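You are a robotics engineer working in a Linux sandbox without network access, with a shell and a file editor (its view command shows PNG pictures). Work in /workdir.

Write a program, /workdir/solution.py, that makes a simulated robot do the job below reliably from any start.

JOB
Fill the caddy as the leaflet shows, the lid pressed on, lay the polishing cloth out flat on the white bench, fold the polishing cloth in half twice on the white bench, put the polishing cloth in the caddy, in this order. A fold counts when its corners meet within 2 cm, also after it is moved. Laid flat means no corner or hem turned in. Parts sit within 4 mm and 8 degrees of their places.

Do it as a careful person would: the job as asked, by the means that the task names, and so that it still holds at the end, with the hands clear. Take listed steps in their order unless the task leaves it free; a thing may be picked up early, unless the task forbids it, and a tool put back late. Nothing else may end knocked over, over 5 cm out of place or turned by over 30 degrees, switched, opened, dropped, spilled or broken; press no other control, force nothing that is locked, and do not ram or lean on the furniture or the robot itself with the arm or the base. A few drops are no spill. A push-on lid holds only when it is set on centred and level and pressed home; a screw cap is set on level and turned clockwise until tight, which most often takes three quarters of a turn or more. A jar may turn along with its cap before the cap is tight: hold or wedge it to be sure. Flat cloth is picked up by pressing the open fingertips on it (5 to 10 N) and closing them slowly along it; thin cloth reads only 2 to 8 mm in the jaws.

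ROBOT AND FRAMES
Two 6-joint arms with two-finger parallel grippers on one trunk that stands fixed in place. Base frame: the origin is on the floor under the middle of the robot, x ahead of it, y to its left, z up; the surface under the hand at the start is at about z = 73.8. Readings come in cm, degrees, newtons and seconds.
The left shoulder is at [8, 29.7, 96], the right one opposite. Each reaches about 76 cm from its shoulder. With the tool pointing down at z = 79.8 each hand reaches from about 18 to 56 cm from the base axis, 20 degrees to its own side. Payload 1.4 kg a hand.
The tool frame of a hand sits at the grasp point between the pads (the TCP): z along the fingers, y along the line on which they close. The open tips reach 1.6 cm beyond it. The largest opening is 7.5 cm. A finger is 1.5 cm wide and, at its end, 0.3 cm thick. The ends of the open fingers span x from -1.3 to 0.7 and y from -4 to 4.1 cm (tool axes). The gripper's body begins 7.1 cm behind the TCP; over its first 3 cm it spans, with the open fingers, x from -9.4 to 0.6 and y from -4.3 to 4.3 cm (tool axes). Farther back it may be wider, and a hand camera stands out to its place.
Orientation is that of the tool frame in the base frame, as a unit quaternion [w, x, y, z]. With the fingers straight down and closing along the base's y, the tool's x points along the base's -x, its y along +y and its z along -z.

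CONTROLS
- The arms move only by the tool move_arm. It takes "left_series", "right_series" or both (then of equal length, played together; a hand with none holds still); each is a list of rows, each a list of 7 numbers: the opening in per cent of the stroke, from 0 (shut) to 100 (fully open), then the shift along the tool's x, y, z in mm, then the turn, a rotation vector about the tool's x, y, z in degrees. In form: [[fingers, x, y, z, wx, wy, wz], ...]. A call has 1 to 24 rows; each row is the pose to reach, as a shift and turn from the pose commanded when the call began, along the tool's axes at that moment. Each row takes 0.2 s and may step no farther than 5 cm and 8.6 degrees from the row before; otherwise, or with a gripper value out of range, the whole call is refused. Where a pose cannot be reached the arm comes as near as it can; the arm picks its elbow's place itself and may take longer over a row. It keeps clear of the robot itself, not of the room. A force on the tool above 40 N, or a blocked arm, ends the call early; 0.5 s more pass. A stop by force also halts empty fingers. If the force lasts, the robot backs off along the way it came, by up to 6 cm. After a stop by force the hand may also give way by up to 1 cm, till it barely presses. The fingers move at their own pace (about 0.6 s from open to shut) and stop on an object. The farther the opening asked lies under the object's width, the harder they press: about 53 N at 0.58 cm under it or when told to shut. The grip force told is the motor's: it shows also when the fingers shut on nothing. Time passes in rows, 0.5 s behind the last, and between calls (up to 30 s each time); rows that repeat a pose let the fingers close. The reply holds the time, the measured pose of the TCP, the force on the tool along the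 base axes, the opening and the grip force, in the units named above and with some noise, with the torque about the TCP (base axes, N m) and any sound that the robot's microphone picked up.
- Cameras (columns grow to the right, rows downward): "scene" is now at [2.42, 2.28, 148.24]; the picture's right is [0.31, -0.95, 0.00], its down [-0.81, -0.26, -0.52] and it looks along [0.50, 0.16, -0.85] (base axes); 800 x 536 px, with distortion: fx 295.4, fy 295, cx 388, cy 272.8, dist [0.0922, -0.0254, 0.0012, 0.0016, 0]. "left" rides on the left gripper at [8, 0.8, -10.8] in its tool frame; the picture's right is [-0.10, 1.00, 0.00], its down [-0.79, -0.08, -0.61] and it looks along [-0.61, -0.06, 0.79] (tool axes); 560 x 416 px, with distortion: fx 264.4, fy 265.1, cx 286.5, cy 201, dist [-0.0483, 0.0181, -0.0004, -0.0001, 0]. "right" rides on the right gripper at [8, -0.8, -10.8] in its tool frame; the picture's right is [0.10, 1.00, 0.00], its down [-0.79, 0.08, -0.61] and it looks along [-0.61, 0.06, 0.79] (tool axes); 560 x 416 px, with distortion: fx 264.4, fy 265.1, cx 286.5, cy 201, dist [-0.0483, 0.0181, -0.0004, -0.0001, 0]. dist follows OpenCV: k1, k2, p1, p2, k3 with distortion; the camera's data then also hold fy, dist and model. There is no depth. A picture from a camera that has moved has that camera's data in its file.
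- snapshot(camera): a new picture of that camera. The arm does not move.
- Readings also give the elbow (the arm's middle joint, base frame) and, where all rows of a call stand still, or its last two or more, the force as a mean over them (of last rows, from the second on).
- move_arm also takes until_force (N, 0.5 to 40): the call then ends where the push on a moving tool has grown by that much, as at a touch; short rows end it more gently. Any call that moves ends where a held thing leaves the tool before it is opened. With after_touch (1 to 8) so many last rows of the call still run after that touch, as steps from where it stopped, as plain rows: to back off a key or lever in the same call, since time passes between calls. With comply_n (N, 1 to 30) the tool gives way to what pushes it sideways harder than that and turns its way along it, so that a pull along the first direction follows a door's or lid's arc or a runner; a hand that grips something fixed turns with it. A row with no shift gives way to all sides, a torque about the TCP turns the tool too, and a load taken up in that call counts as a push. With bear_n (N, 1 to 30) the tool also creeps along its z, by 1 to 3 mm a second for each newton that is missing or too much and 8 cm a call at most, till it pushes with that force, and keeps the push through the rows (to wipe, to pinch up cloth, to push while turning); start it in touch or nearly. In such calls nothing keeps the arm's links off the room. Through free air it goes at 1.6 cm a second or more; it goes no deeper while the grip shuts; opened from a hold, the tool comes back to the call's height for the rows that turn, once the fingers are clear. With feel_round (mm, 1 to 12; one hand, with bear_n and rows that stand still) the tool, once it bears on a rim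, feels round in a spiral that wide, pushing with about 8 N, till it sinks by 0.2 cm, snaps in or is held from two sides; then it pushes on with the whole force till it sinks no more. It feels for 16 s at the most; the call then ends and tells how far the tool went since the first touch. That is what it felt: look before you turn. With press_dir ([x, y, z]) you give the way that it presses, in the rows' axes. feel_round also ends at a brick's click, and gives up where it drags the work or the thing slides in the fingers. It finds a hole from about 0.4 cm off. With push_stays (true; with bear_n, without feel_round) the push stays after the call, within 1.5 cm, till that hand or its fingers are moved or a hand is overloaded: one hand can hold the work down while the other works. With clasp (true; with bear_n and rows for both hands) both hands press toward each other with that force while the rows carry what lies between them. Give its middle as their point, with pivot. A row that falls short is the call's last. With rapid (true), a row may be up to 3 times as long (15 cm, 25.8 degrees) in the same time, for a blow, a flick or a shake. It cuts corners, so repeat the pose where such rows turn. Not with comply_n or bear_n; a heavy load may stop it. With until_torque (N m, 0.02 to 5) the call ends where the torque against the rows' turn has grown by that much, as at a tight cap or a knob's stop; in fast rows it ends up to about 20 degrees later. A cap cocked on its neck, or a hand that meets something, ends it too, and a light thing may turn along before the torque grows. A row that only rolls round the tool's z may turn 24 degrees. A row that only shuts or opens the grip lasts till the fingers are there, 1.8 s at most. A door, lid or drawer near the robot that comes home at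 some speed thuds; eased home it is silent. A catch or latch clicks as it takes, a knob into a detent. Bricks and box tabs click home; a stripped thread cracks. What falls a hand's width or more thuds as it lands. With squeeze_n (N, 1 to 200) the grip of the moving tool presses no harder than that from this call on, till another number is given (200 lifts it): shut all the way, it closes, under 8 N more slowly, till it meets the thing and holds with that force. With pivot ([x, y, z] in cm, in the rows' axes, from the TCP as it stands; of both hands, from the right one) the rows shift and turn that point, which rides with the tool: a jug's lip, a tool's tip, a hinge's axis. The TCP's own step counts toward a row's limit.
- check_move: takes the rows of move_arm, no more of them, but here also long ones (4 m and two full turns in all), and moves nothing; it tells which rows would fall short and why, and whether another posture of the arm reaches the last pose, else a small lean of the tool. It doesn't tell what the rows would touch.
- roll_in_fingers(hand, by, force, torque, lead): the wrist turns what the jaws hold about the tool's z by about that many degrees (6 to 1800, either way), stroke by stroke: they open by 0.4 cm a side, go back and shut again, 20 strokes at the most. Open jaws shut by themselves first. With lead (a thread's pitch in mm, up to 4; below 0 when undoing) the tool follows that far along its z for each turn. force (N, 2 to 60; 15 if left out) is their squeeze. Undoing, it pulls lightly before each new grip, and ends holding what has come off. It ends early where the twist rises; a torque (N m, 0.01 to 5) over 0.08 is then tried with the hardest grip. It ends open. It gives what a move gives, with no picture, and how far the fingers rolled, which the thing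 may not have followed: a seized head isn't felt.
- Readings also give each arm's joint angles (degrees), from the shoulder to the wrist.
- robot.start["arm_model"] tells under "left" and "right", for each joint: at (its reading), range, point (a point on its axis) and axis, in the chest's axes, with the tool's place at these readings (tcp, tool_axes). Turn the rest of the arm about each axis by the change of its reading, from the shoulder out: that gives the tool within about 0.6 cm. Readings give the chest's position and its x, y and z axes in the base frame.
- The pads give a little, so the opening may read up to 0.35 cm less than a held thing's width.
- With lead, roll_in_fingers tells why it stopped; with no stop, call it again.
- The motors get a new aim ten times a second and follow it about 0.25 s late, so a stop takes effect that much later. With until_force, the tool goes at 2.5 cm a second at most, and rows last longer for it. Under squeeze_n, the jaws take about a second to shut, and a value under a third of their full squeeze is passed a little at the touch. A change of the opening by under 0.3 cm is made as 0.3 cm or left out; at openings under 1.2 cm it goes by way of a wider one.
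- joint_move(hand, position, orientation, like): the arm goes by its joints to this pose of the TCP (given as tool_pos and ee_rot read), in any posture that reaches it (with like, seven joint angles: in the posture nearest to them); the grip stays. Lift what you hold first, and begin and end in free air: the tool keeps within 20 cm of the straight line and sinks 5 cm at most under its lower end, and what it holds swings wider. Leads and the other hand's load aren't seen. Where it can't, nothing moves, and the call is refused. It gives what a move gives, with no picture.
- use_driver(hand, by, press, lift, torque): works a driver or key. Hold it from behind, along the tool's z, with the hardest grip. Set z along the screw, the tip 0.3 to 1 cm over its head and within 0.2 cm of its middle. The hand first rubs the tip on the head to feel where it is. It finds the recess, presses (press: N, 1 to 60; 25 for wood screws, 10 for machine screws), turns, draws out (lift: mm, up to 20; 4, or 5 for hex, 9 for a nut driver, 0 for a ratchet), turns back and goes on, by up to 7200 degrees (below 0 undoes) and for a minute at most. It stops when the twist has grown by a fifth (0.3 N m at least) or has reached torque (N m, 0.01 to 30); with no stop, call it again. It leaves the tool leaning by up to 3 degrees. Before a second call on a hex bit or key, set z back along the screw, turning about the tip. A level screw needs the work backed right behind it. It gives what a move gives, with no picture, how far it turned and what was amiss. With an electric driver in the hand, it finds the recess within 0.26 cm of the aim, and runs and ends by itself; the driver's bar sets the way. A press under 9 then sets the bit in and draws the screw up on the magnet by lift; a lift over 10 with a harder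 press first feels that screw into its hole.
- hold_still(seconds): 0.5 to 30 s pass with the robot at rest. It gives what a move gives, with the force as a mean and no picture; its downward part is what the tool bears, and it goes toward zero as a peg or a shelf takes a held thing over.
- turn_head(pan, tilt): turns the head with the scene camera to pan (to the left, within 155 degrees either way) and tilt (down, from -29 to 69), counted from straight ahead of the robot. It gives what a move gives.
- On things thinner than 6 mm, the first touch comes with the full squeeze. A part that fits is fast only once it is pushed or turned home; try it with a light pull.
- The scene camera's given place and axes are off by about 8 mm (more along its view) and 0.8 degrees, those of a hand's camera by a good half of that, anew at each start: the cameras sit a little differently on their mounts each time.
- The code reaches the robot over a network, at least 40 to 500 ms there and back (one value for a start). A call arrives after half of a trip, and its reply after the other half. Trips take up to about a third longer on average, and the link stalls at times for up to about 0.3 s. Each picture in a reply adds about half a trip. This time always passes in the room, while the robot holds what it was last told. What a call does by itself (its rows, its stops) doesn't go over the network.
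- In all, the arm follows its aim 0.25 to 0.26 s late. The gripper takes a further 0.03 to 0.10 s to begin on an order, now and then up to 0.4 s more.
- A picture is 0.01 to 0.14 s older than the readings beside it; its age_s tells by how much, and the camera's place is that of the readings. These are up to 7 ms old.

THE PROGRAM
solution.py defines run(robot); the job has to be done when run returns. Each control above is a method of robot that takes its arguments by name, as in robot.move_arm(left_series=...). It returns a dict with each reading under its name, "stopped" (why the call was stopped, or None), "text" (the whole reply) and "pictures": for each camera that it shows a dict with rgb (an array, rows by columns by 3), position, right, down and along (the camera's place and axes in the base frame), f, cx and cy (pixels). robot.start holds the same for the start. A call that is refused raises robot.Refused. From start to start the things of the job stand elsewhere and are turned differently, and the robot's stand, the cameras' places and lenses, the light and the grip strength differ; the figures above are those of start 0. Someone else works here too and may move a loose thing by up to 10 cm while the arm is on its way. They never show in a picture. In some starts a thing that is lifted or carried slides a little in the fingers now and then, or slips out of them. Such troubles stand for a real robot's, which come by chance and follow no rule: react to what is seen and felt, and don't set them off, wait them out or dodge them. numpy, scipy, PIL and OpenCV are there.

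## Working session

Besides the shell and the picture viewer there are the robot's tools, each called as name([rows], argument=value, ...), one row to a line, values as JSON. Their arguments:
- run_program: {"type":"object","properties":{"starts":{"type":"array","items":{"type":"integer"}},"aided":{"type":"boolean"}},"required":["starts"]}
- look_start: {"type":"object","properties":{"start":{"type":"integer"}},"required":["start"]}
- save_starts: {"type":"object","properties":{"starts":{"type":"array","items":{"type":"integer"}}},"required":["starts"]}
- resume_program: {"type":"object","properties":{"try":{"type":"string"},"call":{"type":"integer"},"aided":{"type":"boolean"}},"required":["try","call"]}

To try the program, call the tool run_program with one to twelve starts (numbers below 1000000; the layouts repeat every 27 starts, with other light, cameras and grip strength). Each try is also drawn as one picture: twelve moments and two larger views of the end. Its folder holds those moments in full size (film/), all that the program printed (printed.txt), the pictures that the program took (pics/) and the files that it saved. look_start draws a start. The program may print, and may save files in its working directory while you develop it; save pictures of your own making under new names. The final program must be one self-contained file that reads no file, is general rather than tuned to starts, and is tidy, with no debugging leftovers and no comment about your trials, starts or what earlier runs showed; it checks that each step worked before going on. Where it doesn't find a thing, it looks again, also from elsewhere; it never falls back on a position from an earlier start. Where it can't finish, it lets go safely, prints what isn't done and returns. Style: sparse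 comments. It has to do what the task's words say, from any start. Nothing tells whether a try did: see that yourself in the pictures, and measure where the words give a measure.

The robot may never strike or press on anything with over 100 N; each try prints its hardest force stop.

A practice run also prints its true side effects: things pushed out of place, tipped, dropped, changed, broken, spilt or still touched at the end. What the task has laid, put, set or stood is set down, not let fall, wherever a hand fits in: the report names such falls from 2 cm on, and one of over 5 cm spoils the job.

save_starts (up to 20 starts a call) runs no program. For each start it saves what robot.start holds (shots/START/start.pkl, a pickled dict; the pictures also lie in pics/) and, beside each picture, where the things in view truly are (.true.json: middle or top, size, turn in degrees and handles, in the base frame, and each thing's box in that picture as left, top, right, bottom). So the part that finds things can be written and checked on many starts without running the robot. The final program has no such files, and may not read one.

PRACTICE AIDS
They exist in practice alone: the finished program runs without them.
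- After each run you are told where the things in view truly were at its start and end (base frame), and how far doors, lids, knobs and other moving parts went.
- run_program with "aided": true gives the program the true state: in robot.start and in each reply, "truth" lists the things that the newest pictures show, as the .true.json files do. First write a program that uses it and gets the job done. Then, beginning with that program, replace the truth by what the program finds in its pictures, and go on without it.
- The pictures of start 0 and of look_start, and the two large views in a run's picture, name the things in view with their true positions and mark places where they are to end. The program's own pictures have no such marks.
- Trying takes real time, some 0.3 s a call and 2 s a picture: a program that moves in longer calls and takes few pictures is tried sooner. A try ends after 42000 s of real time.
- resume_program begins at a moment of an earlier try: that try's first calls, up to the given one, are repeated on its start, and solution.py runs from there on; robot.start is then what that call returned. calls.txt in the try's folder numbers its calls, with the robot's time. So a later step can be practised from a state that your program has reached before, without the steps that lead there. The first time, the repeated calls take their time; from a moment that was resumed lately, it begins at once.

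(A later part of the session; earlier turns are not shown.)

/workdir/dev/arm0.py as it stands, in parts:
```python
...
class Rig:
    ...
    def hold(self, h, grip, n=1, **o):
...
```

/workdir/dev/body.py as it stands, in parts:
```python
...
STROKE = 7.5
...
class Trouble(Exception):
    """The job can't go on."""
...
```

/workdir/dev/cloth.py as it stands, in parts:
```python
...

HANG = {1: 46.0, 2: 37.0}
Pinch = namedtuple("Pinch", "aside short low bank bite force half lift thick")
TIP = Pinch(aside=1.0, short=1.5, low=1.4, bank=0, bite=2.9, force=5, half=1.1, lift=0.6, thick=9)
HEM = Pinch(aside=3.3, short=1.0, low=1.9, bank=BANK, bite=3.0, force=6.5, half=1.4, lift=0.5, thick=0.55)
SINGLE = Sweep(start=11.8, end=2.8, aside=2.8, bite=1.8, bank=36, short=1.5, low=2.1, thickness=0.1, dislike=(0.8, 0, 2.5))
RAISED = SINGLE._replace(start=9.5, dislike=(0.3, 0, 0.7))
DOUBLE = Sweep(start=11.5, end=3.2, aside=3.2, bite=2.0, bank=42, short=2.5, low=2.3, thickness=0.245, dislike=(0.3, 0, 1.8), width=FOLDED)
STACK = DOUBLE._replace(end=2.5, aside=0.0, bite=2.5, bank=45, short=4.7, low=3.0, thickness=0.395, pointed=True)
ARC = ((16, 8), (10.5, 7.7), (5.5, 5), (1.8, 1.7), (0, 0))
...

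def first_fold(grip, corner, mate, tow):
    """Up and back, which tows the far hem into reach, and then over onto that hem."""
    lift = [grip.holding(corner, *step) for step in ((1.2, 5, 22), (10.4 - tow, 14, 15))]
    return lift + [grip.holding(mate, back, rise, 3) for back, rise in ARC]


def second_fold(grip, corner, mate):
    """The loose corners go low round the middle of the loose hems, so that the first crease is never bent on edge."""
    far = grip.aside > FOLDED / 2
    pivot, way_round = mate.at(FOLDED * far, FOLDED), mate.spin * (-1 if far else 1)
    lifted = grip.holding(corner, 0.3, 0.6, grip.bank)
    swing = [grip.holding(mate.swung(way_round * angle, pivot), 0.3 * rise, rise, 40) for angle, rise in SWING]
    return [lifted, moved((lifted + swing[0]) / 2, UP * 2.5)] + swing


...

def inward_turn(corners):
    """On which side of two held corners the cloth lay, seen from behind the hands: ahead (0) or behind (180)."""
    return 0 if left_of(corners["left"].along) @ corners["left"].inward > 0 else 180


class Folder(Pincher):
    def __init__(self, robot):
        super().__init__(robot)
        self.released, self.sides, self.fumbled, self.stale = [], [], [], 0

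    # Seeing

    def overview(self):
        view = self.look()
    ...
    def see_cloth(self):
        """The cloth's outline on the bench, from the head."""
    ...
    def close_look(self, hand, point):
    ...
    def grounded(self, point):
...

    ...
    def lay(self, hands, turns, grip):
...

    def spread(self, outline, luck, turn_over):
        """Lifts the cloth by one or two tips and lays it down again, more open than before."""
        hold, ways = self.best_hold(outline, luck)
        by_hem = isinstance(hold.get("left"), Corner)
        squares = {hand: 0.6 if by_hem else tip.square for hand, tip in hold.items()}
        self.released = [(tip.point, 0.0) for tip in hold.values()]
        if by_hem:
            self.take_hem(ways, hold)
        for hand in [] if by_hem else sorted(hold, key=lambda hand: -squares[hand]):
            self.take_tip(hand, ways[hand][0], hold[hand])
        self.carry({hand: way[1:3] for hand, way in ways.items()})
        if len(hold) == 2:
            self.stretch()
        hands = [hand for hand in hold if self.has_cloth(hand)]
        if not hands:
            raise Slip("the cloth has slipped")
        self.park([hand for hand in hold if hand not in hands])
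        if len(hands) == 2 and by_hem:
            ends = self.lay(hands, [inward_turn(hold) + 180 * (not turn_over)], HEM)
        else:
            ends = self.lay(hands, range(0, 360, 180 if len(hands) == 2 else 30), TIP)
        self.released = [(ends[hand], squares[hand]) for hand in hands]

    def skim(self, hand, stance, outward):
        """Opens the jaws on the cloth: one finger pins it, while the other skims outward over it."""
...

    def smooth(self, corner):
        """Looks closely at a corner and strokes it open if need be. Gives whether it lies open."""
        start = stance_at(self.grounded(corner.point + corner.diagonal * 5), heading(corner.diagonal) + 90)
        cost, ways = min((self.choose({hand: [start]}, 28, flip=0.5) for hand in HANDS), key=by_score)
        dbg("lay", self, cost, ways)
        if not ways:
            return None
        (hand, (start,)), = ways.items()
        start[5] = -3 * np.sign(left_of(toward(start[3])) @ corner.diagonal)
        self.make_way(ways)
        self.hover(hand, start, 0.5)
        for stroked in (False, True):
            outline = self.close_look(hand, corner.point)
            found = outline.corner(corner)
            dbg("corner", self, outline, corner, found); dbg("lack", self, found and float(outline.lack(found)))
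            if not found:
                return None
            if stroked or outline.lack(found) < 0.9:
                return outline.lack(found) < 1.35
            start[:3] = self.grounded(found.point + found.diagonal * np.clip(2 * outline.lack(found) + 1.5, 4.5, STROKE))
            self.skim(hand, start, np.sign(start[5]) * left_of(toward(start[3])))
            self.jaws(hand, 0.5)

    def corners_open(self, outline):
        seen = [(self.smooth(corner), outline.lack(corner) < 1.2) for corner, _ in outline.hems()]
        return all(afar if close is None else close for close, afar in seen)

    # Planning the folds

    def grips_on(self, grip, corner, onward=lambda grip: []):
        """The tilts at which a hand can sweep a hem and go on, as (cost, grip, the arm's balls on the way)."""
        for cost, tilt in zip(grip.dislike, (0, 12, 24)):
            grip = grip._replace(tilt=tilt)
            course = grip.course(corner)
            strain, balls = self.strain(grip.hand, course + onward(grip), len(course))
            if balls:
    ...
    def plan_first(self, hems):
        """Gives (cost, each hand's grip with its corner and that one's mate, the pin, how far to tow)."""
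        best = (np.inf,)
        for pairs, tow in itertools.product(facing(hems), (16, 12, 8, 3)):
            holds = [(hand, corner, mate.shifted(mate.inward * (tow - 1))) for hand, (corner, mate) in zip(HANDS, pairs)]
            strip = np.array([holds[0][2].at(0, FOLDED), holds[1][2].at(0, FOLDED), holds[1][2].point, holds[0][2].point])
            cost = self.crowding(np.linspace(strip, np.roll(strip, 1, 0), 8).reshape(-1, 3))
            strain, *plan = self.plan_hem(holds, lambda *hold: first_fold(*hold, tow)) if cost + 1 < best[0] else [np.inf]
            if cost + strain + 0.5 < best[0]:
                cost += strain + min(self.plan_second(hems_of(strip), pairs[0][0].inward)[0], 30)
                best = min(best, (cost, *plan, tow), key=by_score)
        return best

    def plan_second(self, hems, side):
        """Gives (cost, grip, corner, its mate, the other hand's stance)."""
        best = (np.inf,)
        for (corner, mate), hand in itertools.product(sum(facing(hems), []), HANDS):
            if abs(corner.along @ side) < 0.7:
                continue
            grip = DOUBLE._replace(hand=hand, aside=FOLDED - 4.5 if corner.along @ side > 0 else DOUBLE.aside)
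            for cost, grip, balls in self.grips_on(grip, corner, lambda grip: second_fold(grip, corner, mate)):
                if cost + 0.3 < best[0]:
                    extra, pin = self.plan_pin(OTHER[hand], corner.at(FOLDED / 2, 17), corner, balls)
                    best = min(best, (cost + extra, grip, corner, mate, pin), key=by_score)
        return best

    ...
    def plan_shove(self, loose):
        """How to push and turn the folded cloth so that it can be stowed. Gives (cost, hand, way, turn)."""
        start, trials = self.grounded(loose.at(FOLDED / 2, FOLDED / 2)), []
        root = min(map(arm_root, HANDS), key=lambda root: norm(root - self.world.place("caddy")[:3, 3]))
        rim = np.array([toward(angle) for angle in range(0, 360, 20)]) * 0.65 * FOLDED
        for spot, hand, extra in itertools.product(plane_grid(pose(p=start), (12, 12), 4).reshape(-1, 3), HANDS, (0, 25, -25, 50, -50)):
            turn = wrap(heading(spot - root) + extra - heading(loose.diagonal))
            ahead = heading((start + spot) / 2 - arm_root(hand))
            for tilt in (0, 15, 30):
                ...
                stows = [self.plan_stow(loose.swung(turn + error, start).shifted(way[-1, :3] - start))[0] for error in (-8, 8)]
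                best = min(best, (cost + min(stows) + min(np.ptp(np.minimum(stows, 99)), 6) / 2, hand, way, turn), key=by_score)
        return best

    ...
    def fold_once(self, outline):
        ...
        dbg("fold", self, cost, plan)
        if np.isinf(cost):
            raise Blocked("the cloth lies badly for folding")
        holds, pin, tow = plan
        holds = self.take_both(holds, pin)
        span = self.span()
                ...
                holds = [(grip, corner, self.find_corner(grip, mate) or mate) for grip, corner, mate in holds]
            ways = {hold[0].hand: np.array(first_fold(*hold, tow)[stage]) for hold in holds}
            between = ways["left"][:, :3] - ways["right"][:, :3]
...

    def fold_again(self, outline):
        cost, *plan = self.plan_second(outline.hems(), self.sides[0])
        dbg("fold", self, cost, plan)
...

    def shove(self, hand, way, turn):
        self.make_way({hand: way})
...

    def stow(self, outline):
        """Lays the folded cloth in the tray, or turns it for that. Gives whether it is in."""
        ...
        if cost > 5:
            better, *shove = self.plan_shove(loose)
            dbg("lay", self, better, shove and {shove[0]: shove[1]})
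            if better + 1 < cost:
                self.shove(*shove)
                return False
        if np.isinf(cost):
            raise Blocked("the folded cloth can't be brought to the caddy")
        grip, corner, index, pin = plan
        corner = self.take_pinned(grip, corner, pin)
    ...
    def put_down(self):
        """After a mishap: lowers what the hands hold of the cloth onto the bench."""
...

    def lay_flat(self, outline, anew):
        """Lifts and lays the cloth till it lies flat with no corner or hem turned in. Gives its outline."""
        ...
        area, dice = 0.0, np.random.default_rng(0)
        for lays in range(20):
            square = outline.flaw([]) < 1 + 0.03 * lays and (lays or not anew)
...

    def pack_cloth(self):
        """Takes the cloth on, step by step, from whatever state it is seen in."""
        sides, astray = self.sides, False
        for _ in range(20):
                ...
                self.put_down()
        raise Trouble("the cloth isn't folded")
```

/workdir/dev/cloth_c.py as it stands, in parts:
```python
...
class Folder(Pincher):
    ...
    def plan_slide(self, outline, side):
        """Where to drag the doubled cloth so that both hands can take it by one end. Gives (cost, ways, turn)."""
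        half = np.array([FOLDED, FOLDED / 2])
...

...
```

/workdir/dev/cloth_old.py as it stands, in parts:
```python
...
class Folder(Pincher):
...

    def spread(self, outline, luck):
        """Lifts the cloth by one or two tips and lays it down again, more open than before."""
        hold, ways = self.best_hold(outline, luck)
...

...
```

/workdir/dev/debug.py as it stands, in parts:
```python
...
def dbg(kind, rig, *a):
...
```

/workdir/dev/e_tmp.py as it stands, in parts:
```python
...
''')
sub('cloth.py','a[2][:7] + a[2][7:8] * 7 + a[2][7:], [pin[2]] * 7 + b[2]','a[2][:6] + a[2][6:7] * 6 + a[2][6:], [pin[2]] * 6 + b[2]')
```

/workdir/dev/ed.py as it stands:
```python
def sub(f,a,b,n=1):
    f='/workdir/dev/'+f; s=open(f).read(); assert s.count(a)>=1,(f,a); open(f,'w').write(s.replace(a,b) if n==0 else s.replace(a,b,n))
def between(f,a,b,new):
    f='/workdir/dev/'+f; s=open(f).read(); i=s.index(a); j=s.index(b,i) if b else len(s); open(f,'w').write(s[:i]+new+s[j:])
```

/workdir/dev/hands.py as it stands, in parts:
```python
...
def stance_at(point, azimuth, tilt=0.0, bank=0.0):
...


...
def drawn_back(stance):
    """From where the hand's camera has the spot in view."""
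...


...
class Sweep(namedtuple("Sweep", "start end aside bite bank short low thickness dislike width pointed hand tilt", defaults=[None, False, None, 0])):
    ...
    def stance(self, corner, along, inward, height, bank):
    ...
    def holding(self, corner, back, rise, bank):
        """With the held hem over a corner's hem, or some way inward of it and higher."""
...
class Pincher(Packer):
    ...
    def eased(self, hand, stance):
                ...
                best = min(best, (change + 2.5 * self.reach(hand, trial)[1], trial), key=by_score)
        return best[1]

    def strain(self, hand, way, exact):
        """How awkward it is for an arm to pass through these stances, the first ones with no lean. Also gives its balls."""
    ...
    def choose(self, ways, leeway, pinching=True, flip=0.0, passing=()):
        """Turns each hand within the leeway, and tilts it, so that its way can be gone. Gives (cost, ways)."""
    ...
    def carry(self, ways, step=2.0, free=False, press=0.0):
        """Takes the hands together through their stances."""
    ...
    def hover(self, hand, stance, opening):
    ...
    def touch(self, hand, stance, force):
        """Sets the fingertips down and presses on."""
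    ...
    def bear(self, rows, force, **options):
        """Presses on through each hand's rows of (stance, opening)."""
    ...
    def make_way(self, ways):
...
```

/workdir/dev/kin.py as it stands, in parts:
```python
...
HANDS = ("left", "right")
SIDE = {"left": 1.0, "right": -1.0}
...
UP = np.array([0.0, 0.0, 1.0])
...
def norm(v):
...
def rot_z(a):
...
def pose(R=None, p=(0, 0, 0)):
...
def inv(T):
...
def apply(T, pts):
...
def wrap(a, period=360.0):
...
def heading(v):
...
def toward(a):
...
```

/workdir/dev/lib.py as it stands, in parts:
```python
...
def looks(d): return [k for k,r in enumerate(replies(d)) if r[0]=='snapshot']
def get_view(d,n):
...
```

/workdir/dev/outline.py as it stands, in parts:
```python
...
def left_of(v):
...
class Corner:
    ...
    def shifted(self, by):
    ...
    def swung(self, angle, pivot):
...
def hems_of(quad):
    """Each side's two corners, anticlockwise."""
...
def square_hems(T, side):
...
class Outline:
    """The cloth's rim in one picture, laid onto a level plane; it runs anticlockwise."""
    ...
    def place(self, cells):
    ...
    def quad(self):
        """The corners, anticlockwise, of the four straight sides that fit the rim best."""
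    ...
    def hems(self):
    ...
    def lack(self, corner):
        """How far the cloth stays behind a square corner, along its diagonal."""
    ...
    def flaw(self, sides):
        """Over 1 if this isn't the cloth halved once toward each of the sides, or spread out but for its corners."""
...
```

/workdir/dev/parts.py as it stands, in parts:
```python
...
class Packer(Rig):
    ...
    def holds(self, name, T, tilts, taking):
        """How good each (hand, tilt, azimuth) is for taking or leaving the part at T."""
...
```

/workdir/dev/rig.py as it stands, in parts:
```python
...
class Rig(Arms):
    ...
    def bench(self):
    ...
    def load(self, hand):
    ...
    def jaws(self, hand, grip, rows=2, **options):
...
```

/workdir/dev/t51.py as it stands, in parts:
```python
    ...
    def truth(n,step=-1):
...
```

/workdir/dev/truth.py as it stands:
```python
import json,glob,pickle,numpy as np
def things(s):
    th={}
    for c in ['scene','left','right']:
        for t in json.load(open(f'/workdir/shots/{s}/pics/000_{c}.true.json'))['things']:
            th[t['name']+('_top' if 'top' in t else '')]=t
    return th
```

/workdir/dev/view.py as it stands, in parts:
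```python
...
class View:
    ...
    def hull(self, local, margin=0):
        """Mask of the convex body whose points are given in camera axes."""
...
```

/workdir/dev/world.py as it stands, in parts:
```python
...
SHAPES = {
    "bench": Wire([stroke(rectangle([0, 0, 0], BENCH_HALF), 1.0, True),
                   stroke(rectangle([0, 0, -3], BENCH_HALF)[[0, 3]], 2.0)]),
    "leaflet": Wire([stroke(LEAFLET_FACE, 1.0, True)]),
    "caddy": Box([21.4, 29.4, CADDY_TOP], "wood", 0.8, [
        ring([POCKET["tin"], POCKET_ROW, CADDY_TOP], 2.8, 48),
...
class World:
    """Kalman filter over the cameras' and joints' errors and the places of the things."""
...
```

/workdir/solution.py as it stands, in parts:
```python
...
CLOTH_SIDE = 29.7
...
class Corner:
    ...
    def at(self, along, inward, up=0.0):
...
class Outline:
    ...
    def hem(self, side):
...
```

View /workdir/v/a.png

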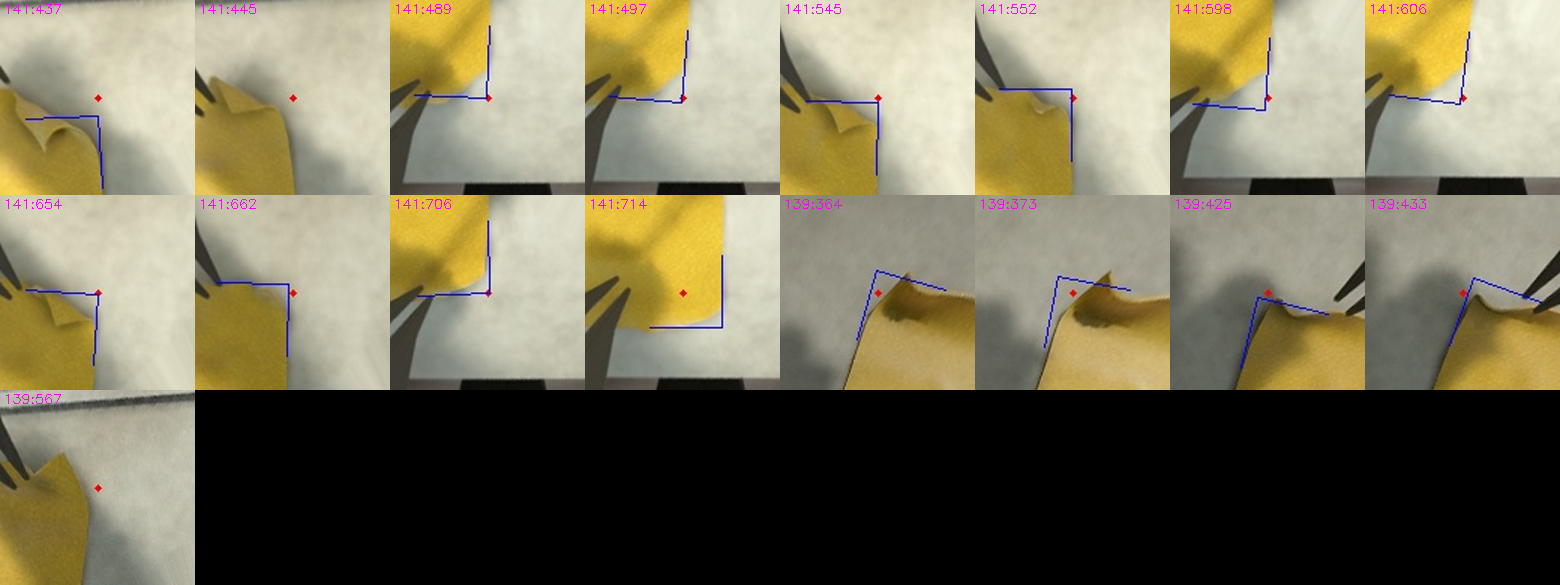

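```bash
cd /workdir/dev && cat lib.py | cut -c1-220; grep -n "def dbg_stage" -A8 debug.py | cut -c1-250; cat mkstate.py | cut -c1-250
```

```text
import sys,time,os; sys.path.insert(0,'/workdir/dev')
from util import *
from truth import things
MODS=[m for m in ('kin','view','shapes','body','world','find','rig','parts','outline','hands','cloth','job') if os.path.exists(f'/workdir/dev/{m}.py')]
def dbg(*a,**k): pass
for m in MODS: exec(compile(open(f'/workdir/dev/{m}.py').read(),f'/workdir/dev/{m}.py','exec'))
NAMES={'tin':'beeswax tin','lid':'tin lid','brush':'round wax brush','flask':'small oil flask','cork':'cork block','stand':'brush stand','caddy':'caddy'}
def joints(st,h):
    a=st[h+'_joint angles'];s=SIDE[h]
    return np.array([-s*a[0],a[1],a[3],a[4],s*(a[5]-90),-s*a[6]])
def mask_robot(v,st):
    B=inv(v.T);m=v.hull(apply(B,SHELF.corners+SHELF_AT),3)
    for h in HANDS:
        q=joints(st,h)
        for a,b,r in limbs(h,q): m|=v.hull(apply(B,np.vstack([a+BALL*(r+.7),b+BALL*(r+.7)])),3)
        for P in gripper_parts(7.5): m|=v.hull(apply(B@fk(h,q),P),5)
    v.clear=~m
def draw(v,shape,T,im,c=(255,0,255)):
    _,px,_=edge_pixels(v,shape,T)
    for p in np.round(px).astype(int): im[p[1],p[0]]=c
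def run_dir(n,s): return f'/workdir/runs/{int(n):03d}_start{s}'
_R={}
def replies(d):
    if d not in _R: _R[d]=pickle.load(open(d+'/replies.pkl','rb'))
    return _R[d]
def looks(d): return [k for k,r in enumerate(replies(d)) if r[0]=='snapshot']
def get_view(d,n):
    name,k,r=replies(d)[n];cam=k['camera'];p=dict(r['pictures'][cam])
    F=[f for f in sorted(glob.glob(d+'/pics/*.png'),key=lambda f:int(os.path.basename(f).split('_')[0])) if not os.path.basename(f).startswith('000')]
    L=looks(d);p['rgb']=cv2.imread(F[L.index(n)-len(L)])[:,:,::-1].copy()
    v=View(p);v.hand=None if cam=='scene' else cam;i=v.info=r.get('view');v.n=n
    if i:
        v.T=i['T'];v.white=i['white'];v.clear=np.unpackbits(i['clear'])[:v.height*v.width].reshape(v.height,v.width)>0
    t=r.get('truth');v.truth={x['name']+('_top' if 'top' in x else ''):x for x in ((t['things'] if isinstance(t,dict) else t) if t else [])}
    return v
import sys,pickle,base64,zlib,glob,numpy as np
# mkstate run:start:stage ...  -> dev/state.py
S=[]
for a in sys.argv[1:]:
    n,s,st=a.split(':');d=glob.glob(f'/workdir/runs/{int(n):03d}_start{s}*')[0]
    S.append(pickle.load(open(f'{d}/state_{st}.pkl','rb')));S[-1]['clock']=[float(l.split()[1][:-1]) for l in open(d+'/log.txt') if l.strip().endswith('STAGE '+st)][0]
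open('/workdir/dev/state.py','w').write('''

import pickle, base64, zlib
_STATES = %r
def restore(cls, robot):
    rig = cls.__new__(cls); Arms.__init__(rig, robot); q = dict(rig.q)
    s = min(pickle.loads(zlib.decompress(base64.b64decode(_STATES))), key=lambda s: abs(s['clock'] - robot.start['clock']) + sum(norm(s['q'][h] - q[h]) for h in HANDS))
    w = World.__new__(World); w.__dict__.update(s.pop('world')); rig.__dict__.update(s); rig.world = w; rig.q = w.q = q
    rig.__dict__.setdefault('stance', {}); rig.__dict__.setdefault('released', []); rig.__dict__.setdefault('fumbled', []); rig.__dict__.setdefault('wary', 0)
    if sum(norm(s['q'][h] - q[h]) for h in HANDS) > 0.3:
        for h in HANDS: rig.synced[h] = False; rig.grip[h] = rig.gap(h); rig.sync(h)
    return rig
''' % base64.b64encode(zlib.compress(pickle.dumps(S))))
```

```bash
cd /workdir/dev && cat > t55.py <<'EOF'
# head view of each corner of flat states, with lack and the true displacement
from lib import *
def state(f):
    s=pickle.load(open(f,'rb'));r=Folder.__new__(Folder);w=World.__new__(World);w.__dict__.update(s.pop('world'));r.__dict__.update(s);r.world=w;return r
def head(d,n):
    r=state(f'{d}/state_s{n}.pkl');v=get_view(d,max(k for k in looks(d) if k<=n));zone=r.bench@pose(p=[-12,0,0.1])
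    bare=~v.hull(apply(inv(v.T)@r.world.place('caddy'),SHAPES['caddy'].corners),2)
    return r,v,Outline(v,zone,(27,49),bare),np.array(v.truth['polishing cloth']['own_corners'])
if __name__=='__main__':
  rows=[]
  for d in sorted(glob.glob('/workdir/runs/%s_*'%sys.argv[1])):
    L=[l.split() for l in open(d+'/log.txt') if len(l.split())>3]
    for i,w in enumerate(L):
        if w[2]=='CLOTH' and w[3]=='0' and float(w[7])<1.3:
            ks=[]
            for x in L[i+1:]:
                if x[2]=='CLOTH': break
                if x[2]=='lack': ks.append((int(x[-1]),x[3]))
            if not ks: continue
            r,v,o,P=head(d,int(w[0]));C=[c for c,_ in o.hems()];idx=[np.argmin(norm(P-c.point)) for c in C]
            P=P+apply(r.world.place('caddy'),UP*1.5)-v.truth['caddy']['centre'];mid=np.array(v.truth['polishing cloth']['centre'])+P[0]-v.truth['polishing cloth']['own_corners'][0]
            for c,k in zip(C,idx): rows.append((21.0-norm((P[k]-mid)[:2]),P[k,2]-r.world.level,o.lack(c),[b for a,b in ks if a==k][:1],d[-3:],w[0],k,c.point[0]))
  rows.sort(key=lambda r:-r[0])
  for r in rows:
    if r[0]>1.3 or r[2]>0.85 or (r[3] and (r[3][0]=='None' or float(r[3][0])>0.85)): print('in %.1f z %.1f head %.1f close %s %s:%s c%d x%.0f'%(r[:3]+(''.join(r[3]),)+r[4:]))
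  print(len(rows))
EOF
python t55.py 116
```

```text
in 7.1 z 0.8 head 2.5 close 1.74 141:432 c1 x61
in 5.1 z 1.6 head 1.7 close 1.48 141:541 c1 x57
in 5.1 z 0.1 head 2.1 close 1.77 141:487 c1 x30
in 5.0 z 1.5 head 1.9 close 1.82 141:650 c1 x56
in 4.6 z 0.1 head 2.3 close 2.42 141:596 c1 x30
in 3.6 z 0.1 head 1.8 close 1.69 141:779 c1 x26
in 3.5 z 0.1 head 1.9 close 1.50 141:704 c1 x30
in 3.5 z 0.1 head 1.9 close 1.62 143:429 c3 x58
in 3.1 z 1.4 head 2.1 close 1.33 136:335 c3 x33
in 2.3 z 0.8 head 1.0 close 1.19 136:335 c1 x64
in 2.3 z 1.9 head 0.6 close 0.95 139:416 c1 x68
in 2.0 z 1.8 head 0.8 close 0.88 149:280 c3 x60
in 1.9 z 2.3 head 0.6 close None 139:563 c3 x61
in 1.9 z 1.7 head 0.8 close 1.00 149:383 c3 x58
in 1.7 z 1.8 head 0.5 close 0.95 141:704 c3 x65
in 1.7 z 1.9 head 0.1 close 0.63 141:596 c3 x66
in 1.5 z 2.0 head -0.0 close 0.41 145:450 c0 x60
in 1.4 z 0.8 head 0.7 close 0.21 142:504 c3 x33
in 1.4 z 1.6 head 0.7 close 0.66 149:658 c3 x61
in 1.4 z 2.0 head 0.2 close 0.43 145:372 c0 x60
in 1.4 z 1.6 head 0.2 close 0.79 140:349 c0 x61
in 1.3 z 1.8 head 1.1 close 0.70 135:293 c1 x59
in 1.3 z 0.1 head 0.7 close 0.59 149:383 c1 x35
in 1.3 z 1.5 head 0.3 close 1.48 139:356 c0 x72
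in 1.2 z 1.6 head 0.6 close 0.98 145:372 c1 x68
in 0.9 z 0.9 head 0.4 close None 147:432 c2 x66
in 0.8 z 0.1 head 0.8 close 0.94 140:349 c1 x66
in 0.8 z 0.1 head 1.1 close 0.78 139:416 c2 x56
in 0.6 z 1.2 head 1.0 close 0.14 139:563 c2 x33
120
```

```bash
cd /workdir/dev && for s in 136 140 143 145 149; do echo $s; grep " lack " ../runs/116_start$s/log.txt | grep -A1 -E "lack (0\.9|1\.|2\.)" | grep -v "^--" | cut -c1-70 | head -5; done; python - <<'EOF'
import cv2,numpy as np,glob
rows=[]
for s in (136,140,143,145,149):
    d=f'/workdir/runs/116_start{s}/'
    L=[l.split() for l in open(d+'log.txt') if ' lack ' in l]
    ks=[int(w[0]) for i,w in enumerate(L) if any(x[3]=='None' or float(x[3])>=0.9 for x in L[max(0,i-1):i+1])][:4]
    for k in ks:
        im=cv2.imread(d+'k%03d.jpg'%k)[95:225,95:225]; im=cv2.resize(im,None,fx=1.3,fy=1.3,interpolation=cv2.INTER_CUBIC); cv2.putText(im,f'{s}:{k}',(3,13),0,.45,(255,0,255),1); rows.append(im)
rows+=[rows[0]*0]*(-len(rows)%8)
cv2.imwrite('/workdir/v/a.png',np.vstack([np.hstack(rows[k:k+8]) for k in range(0,len(rows),8)]))
EOF
```

```text
136
337 556s   lack 1.33 D 41.3/36.5 z [0.7 0.8 1.1 1.4] 3
345 574s   lack 1.01 D 41.3/37.8 z [0.7 0.8 1.1 2.1] 3
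350 591s   lack -0.23 D 41.3/37.8 z [0.7 0.8 1.1 2.1] 0
352 597s   lack 1.19 D 41.3/37.8 z [0.7 0.8 1.1 2.1] 1
360 616s   lack 0.95 D 41.6/38.6 z [0.7 1.2 1.0 2.1] 1
140
356 658s   lack 0.94 D 40.0/40.8 z [1.6 0.1 0.4 0.1] 1
363 675s   lack 0.86 D 39.9/40.8 z [1.6 0.1 0.4 0.1] 1
143
433 884s   lack 1.62 D 41.2/37.8 z [0.1 0.1 0.1 0.1] 3
440 900s   lack 1.22 D 41.2/38.2 z [0.1 0.1 0.1 0.1] 3
443 910s   lack 0.09 D 41.2/38.2 z [0.1 0.1 0.1 0.1] 2
145
379 700s   lack 0.98 D 40.4/40.0 z [2.0 1.6 0.3 1.4] 1
387 718s   lack 0.88 D 40.2/40.6 z [2.0 1.2 0.3 1.5] 1
149
387 775s   lack 1.00 D 41.6/38.8 z [0.5 0.1 0.1 1.7] 3
395 793s   lack 0.94 D 41.5/39.6 z [0.5 0.1 0.1 1.5] 3
398 804s   lack 0.14 D 41.5/39.6 z [0.5 0.1 0.1 1.5] 0
```

View /workdir/v/a.png

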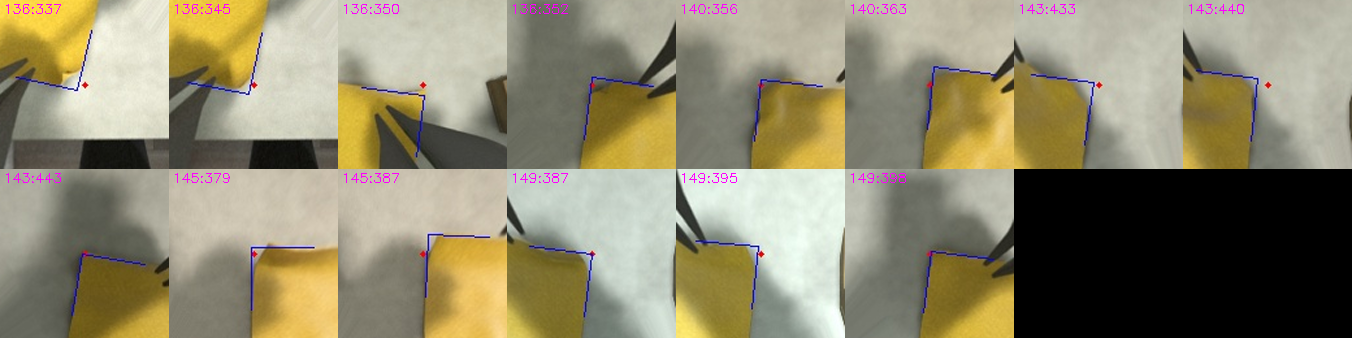

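```bash
cd /workdir/dev && cp cloth.py bak/cloth_126.py && cp hands.py bak/hands_126.py && python - <<'EOF'
from ed import *
C='cloth.py'
sub(C,'bite=1.8, bank=36, short=1.5','bite=1.8, bank=36, short=1.7')
sub(C,'bite=2.0, bank=42, short=2.5','bite=2.1, bank=42, short=2.0')
sub(C,'ARC = (','SKEW = 3.0\nARC = (')
between(C,'def first_fold','def second_fold','''def first_fold(grip, corner, mate, tow, skew=0.0):
    """Up and back, which tows the far hem into reach, and then over onto that hem.

    A slight skew leaves the lower layer the length that it needs to go round the second crease."""
    lift = [grip.holding(corner, *step) for step in ((1.2, 5, 22), (10.4 - tow, 14, 15))]
    mate = mate.swung(skew, mate.at(CLOTH_SIDE / 2, CLOTH_SIDE / 2))
    return lift + [grip.holding(mate, back, rise, 3) for back, rise in ARC]


''')
sub(C,'''    pivot, way_round =''','''    mate = mate.shifted(mate.along * (-0.6 if far else 0.3))
    pivot, way_round =''')
between(C,"        if len(hands) == 2 and by_hem:","        self.released = [(ends",'''        if len(hands) == 2 and outline.area > 0.45 * CLOTH_SIDE ** 2:
            a, b = hold["left"].point, hold["right"].point
            behind = (outline.points.mean(0) - a) @ left_of(a - b) > 0
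            ends = self.lay(hands, [180 * behind], HEM if by_hem else TIP)
        else:
            ends = self.lay(hands, range(0, 360, 180 if len(hands) == 2 else 30), TIP)
''')
between(C,"def inward_turn","class Folder","")
sub(C,'''    def spread(self, outline, luck, turn_over):
        """Lifts the cloth by one or two tips and lays it down again, more open than before."""''','''    def spread(self, outline, luck):
        """Lifts the cloth by one or two tips and lays it down again, more open and with its other side up."""''')
between(C,"    def smooth(self","    # Planning the folds",'''    def smooth(self, corner, lack):
        """Looks closely at a corner and strokes it open if need be."""
        start = stance_at(self.grounded(corner.point + corner.diagonal * 5), heading(corner.diagonal) + 90)
        cost, ways = min((self.choose({hand: [start]}, 28, flip=0.5) for hand in HANDS), key=by_score)
        dbg("lay", self, cost, ways)
        if not ways:
            return
        (hand, (start,)), = ways.items()
        start[5] = -3 * np.sign(left_of(toward(start[3])) @ corner.diagonal)
        outward = np.sign(start[5]) * left_of(toward(start[3]))
        self.make_way(ways)
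        self.hover(hand, start, 0.5)
        for run, aside in ((min(2.4 * lack + 2, 8.5), 0), (5, 0.5), (4.5, -0.5)) if lack > TURNED_IN else ((4.5, 0),):
            outline = self.close_look(hand, corner.point)
            found = outline.corner(corner) or corner
            dbg("corner", self, outline, corner, found); dbg("lack", self, float(outline.lack(found)))
            if outline.lack(found) < 0.7:
                break
            start[:3] = self.grounded(found.at(0.7 + aside, 0.7 - aside) - outward * (run - 1))
            self.skim(hand, start, outward)
            self.jaws(hand, 0.5)

    def shove(self, ways):
        """Presses the open fingers on the cloth and slides it along."""
        self.make_way(ways)
        for hand, way in ways.items():
            self.hover(hand, way[0], STROKE)
        for hand, way in ways.items():
            self.touch(hand, way[0], 4)
        self.bear({hand: [(stance, STROKE) for stance in np.linspace(way[0], way[-1], 36)] for hand, way in ways.items()}, 4)
        self.stance.update({hand: way[-1] for hand, way in ways.items()})
        self.carry({hand: [drawn_back(way[-1])] for hand, way in ways.items()})

    def align(self, outline):
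        """Slides the spread cloth onto the site if it is easier to fold there. Gives its outline."""
        hems, site = outline.hems(), self.site
        if self.plan_first(hems)[0] < self.plan_first(square_hems(site, CLOTH_SIDE))[0] + 1.5:
            return outline
        turn = wrap(heading(hems[0][0].along) - heading(site[:3, 0]), 90)
        start = pose(rot_z(turn) @ site[:3, :3], outline.quad().mean(0))
        trials = [{hand: np.linspace(*[stance_at(self.grounded(apply(T, [x, y * SIDE[hand], 0])), heading(T[:3, 0])) for T in (start, site)], 3)
                   for hand in HANDS} for x, y in ((-4, 10), (-9, 11))]
        cost, ways = min((self.choose(trial, 80, flip=2) for trial in trials), key=by_score)
        dbg("lay", self, cost, ways); dbg("align", self, float(turn), start[:2, 3] - site[:2, 3])
        if not ways:
            return outline
        self.shove(ways)
        return self.see_cloth()

    def tidy(self, outline):
        outline = self.align(outline)
        blunt = [corner for corner, _ in outline.hems() if outline.lack(corner) > 0.45]
        for corner in blunt:
            self.smooth(corner, outline.lack(corner))
        return self.see_cloth() if blunt else outline

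''')
sub(C,'HANG = {','TURNED_IN = 1.4\nHANG = {')
between(C,"    def shove(self, hand, way, turn)","    def stow(","")
sub(C,"Gives (cost, hand, way, turn).","Gives (cost, ways, turn).")
sub(C,"6) / 2, hand, way, turn)","6) / 2, {hand: way}, turn)")
between(C,"            better, *shove","        if np.isinf(cost):",'''            better, *shove = self.plan_shove(loose)
            dbg("lay", self, better, shove and shove[0])
            if better + 1 < cost:
                ways, turn = shove
                self.shove(ways)
                self.sides[:] = [rot_z(turn) @ side for side in self.sides]
                return False
''')
sub(C,"the pin, how far to tow).","the pin, how far to tow, the second fold's way).")
between(C,"                cost += strain + min(self.plan_second","        return best\n\n    def plan_second",'''                later, *second = self.plan_second(hems_of(strip), pairs[0][0].inward)
                onward = second[1].inward if second else pairs[0][0].along
                best = min(best, (cost + strain + min(later, 30), *plan, tow, onward), key=by_score)
''')
sub(C,"def plan_second(self, hems, side):","def plan_second(self, hems, side, onward=UP):")
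sub(C,'''second_fold(grip, corner, mate)):
                if cost + 0.3''','''second_fold(grip, corner, mate)):
                cost += 12 * (corner.inward @ onward < -0.5)
                if cost + 0.3''')
sub(C,"        holds, pin, tow = plan\n","        holds, pin, tow, self.onward = plan\n        skew = SKEW * np.sign(left_of(holds[0][1].inward) @ self.onward)\n")
sub(C,"np.array(first_fold(*hold, tow)[stage])","np.array(first_fold(*hold, tow, skew)[stage])")
sub(C,"self.plan_second(outline.hems(), self.sides[0])","self.plan_second(outline.hems(), self.sides[0], self.onward)")
between(C,"        for lays in range(20):","    def pack_cloth",'''        for lays in range(30):
            try:
                if outline.flaw([]) < 1 + 0.03 * lays and (lays or not anew):
                    outline = self.tidy(outline)
                    if outline.flaw([]) < 1.2 + 0.03 * lays and all(outline.lack(corner) < TURNED_IN for corner, _ in outline.hems()):
                        return outline
                self.stale, area = (self.stale + 1) * (abs(outline.area - area) < 40), outline.area
                self.spread(outline, lambda: dice.normal(0, 0.03 + 0.06 * self.stale))
            except Slip as slip:
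                dbg("slip", self, slip)
                self.put_down()
            outline = self.see_cloth()
        raise Trouble("the cloth doesn't lie flat")

''')
between(C,"        sides, astray = self.sides, False","        raise Trouble(\"the cloth isn't folded\")",'''        sides, blocked = self.sides, 0
        for _ in range(24):
            outline, astray = self.see_cloth(), blocked > 1
            while sides and (astray or outline.flaw(sides) > 1):
                sides.pop()
            try:
                if not sides:
                    self.fold_once(self.lay_flat(outline, astray))
                elif len(sides) == 1:
                    self.fold_again(outline)
                elif self.stow(outline):
                    return
                blocked = 0
            except Slip as slip:
                dbg("slip", self, slip)
                blocked = blocked % 2 + isinstance(slip, Blocked)
                self.put_down()
''')
EOF
grep -n "def dbg_slip" -A2 debug.py; grep -n "^def dbg(" -A6 debug.py | cut -c1-200; grep -i "slip\|Traceback" ../runs/116_start147/log.txt ../runs/116_start145/log.txt | cut -c1-150 | tail -14; (python t31.py 0 1 2 3 4 5 6 7 8 9 10 11 12 13 > o1.txt 2>&1 &) ; python t31.py 14 15 16 17 18 19 20 21 22 23 24 25 26 > o2.txt 2>&1; sleep 20; cat o1.txt o2.txt | cut -c1-200
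```

```text
33:def dbg(kind, rig, *a):
34-    if kind == 'follow':
35-        paths, why = a
36-        say('    follow', *['%s n%d %s' % (h[0], len(p), rig.q[h] - p[-1][0]) for h, p in paths.items()], why or '')
37-    elif kind == 'look':
38-        a[0].n = _D.calls; _D.view = a[0]
39-        _D.replies[-1][2]['view'] = dict(T=a[0].T, white=getattr(a[0], 'white', None), q=dict(rig.q), bench=rig.bench if 'bench' in rig.world.slot else None, tools={h: rig.tool(h) for h in HANDS}, 
../runs/116_start147/log.txt:238 369s SLIP the cloth wasn't where it had been seen
../runs/116_start147/log.txt:242 383s SLIP the cloth wasn't where it had been seen
../runs/116_start147/log.txt:246 395s SLIP the cloth wasn't where it had been seen
../runs/116_start147/log.txt:250 407s SLIP the cloth wasn't where it had been seen
../runs/116_start147/log.txt:254 418s SLIP the cloth wasn't where it had been seen
../runs/116_start147/log.txt:258 429s SLIP the cloth wasn't where it had been seen
../runs/116_start147/log.txt:262 440s SLIP the cloth wasn't where it had been seen
../runs/116_start147/log.txt:268 461s SLIP the cloth wasn't where it had been seen
../runs/116_start147/log.txt:391 664s SLIP the cloth wasn't gripped
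../runs/116_start145/log.txt:393 736s SLIP the left arm has no free way
../runs/116_start145/log.txt:427 824s SLIP the left hand didn't get to the cloth
Traceback (most recent call last):
  File "/workdir/dev/t31.py", line 28, in <module>
    print(s,'%.1f'%SC,S[:2,3].astype(int),round(heading(S[:3,0])),'%.0fs'%(time.time()-t),chain_plan(r,S),'%.0fs'%(time.time()-t),flush=True)
                                                                                          ~~~~~~~~~~^^^^^
  File "/workdir/dev/t31.py", line 23, in chain_plan
    out+=' %s %d %s'%(sh[0][0],sh[2],(sh[1][-1]-sh[1][0])[:2].astype(int));loose=loose.swung(sh[2],sh[1][0,:3]).shifted((sh[1][-1]-sh[1][0])[:3]);c,*p=r.plan_stow(loose)
                      ~~~~~^^^
KeyError: 0
Traceback (most recent call last):
  File "/workdir/dev/t31.py", line 28, in <module>
    print(s,'%.1f'%SC,S[:2,3].astype(int),round(heading(S[:3,0])),'%.0fs'%(time.time()-t),chain_plan(r,S),'%.0fs'%(time.time()-t),flush=True)
                                                                                          ~~~~~~~~~~^^^^^
  File "/workdir/dev/t31.py", line 23, in chain_plan
    out+=' %s %d %s'%(sh[0][0],sh[2],(sh[1][-1]-sh[1][0])[:2].astype(int));loose=loose.swung(sh[2],sh[1][0,:3]).shifted((sh[1][-1]-sh[1][0])[:3]);c,*p=r.plan_stow(loose)
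                      ~~~~~^^^
KeyError: 0
```

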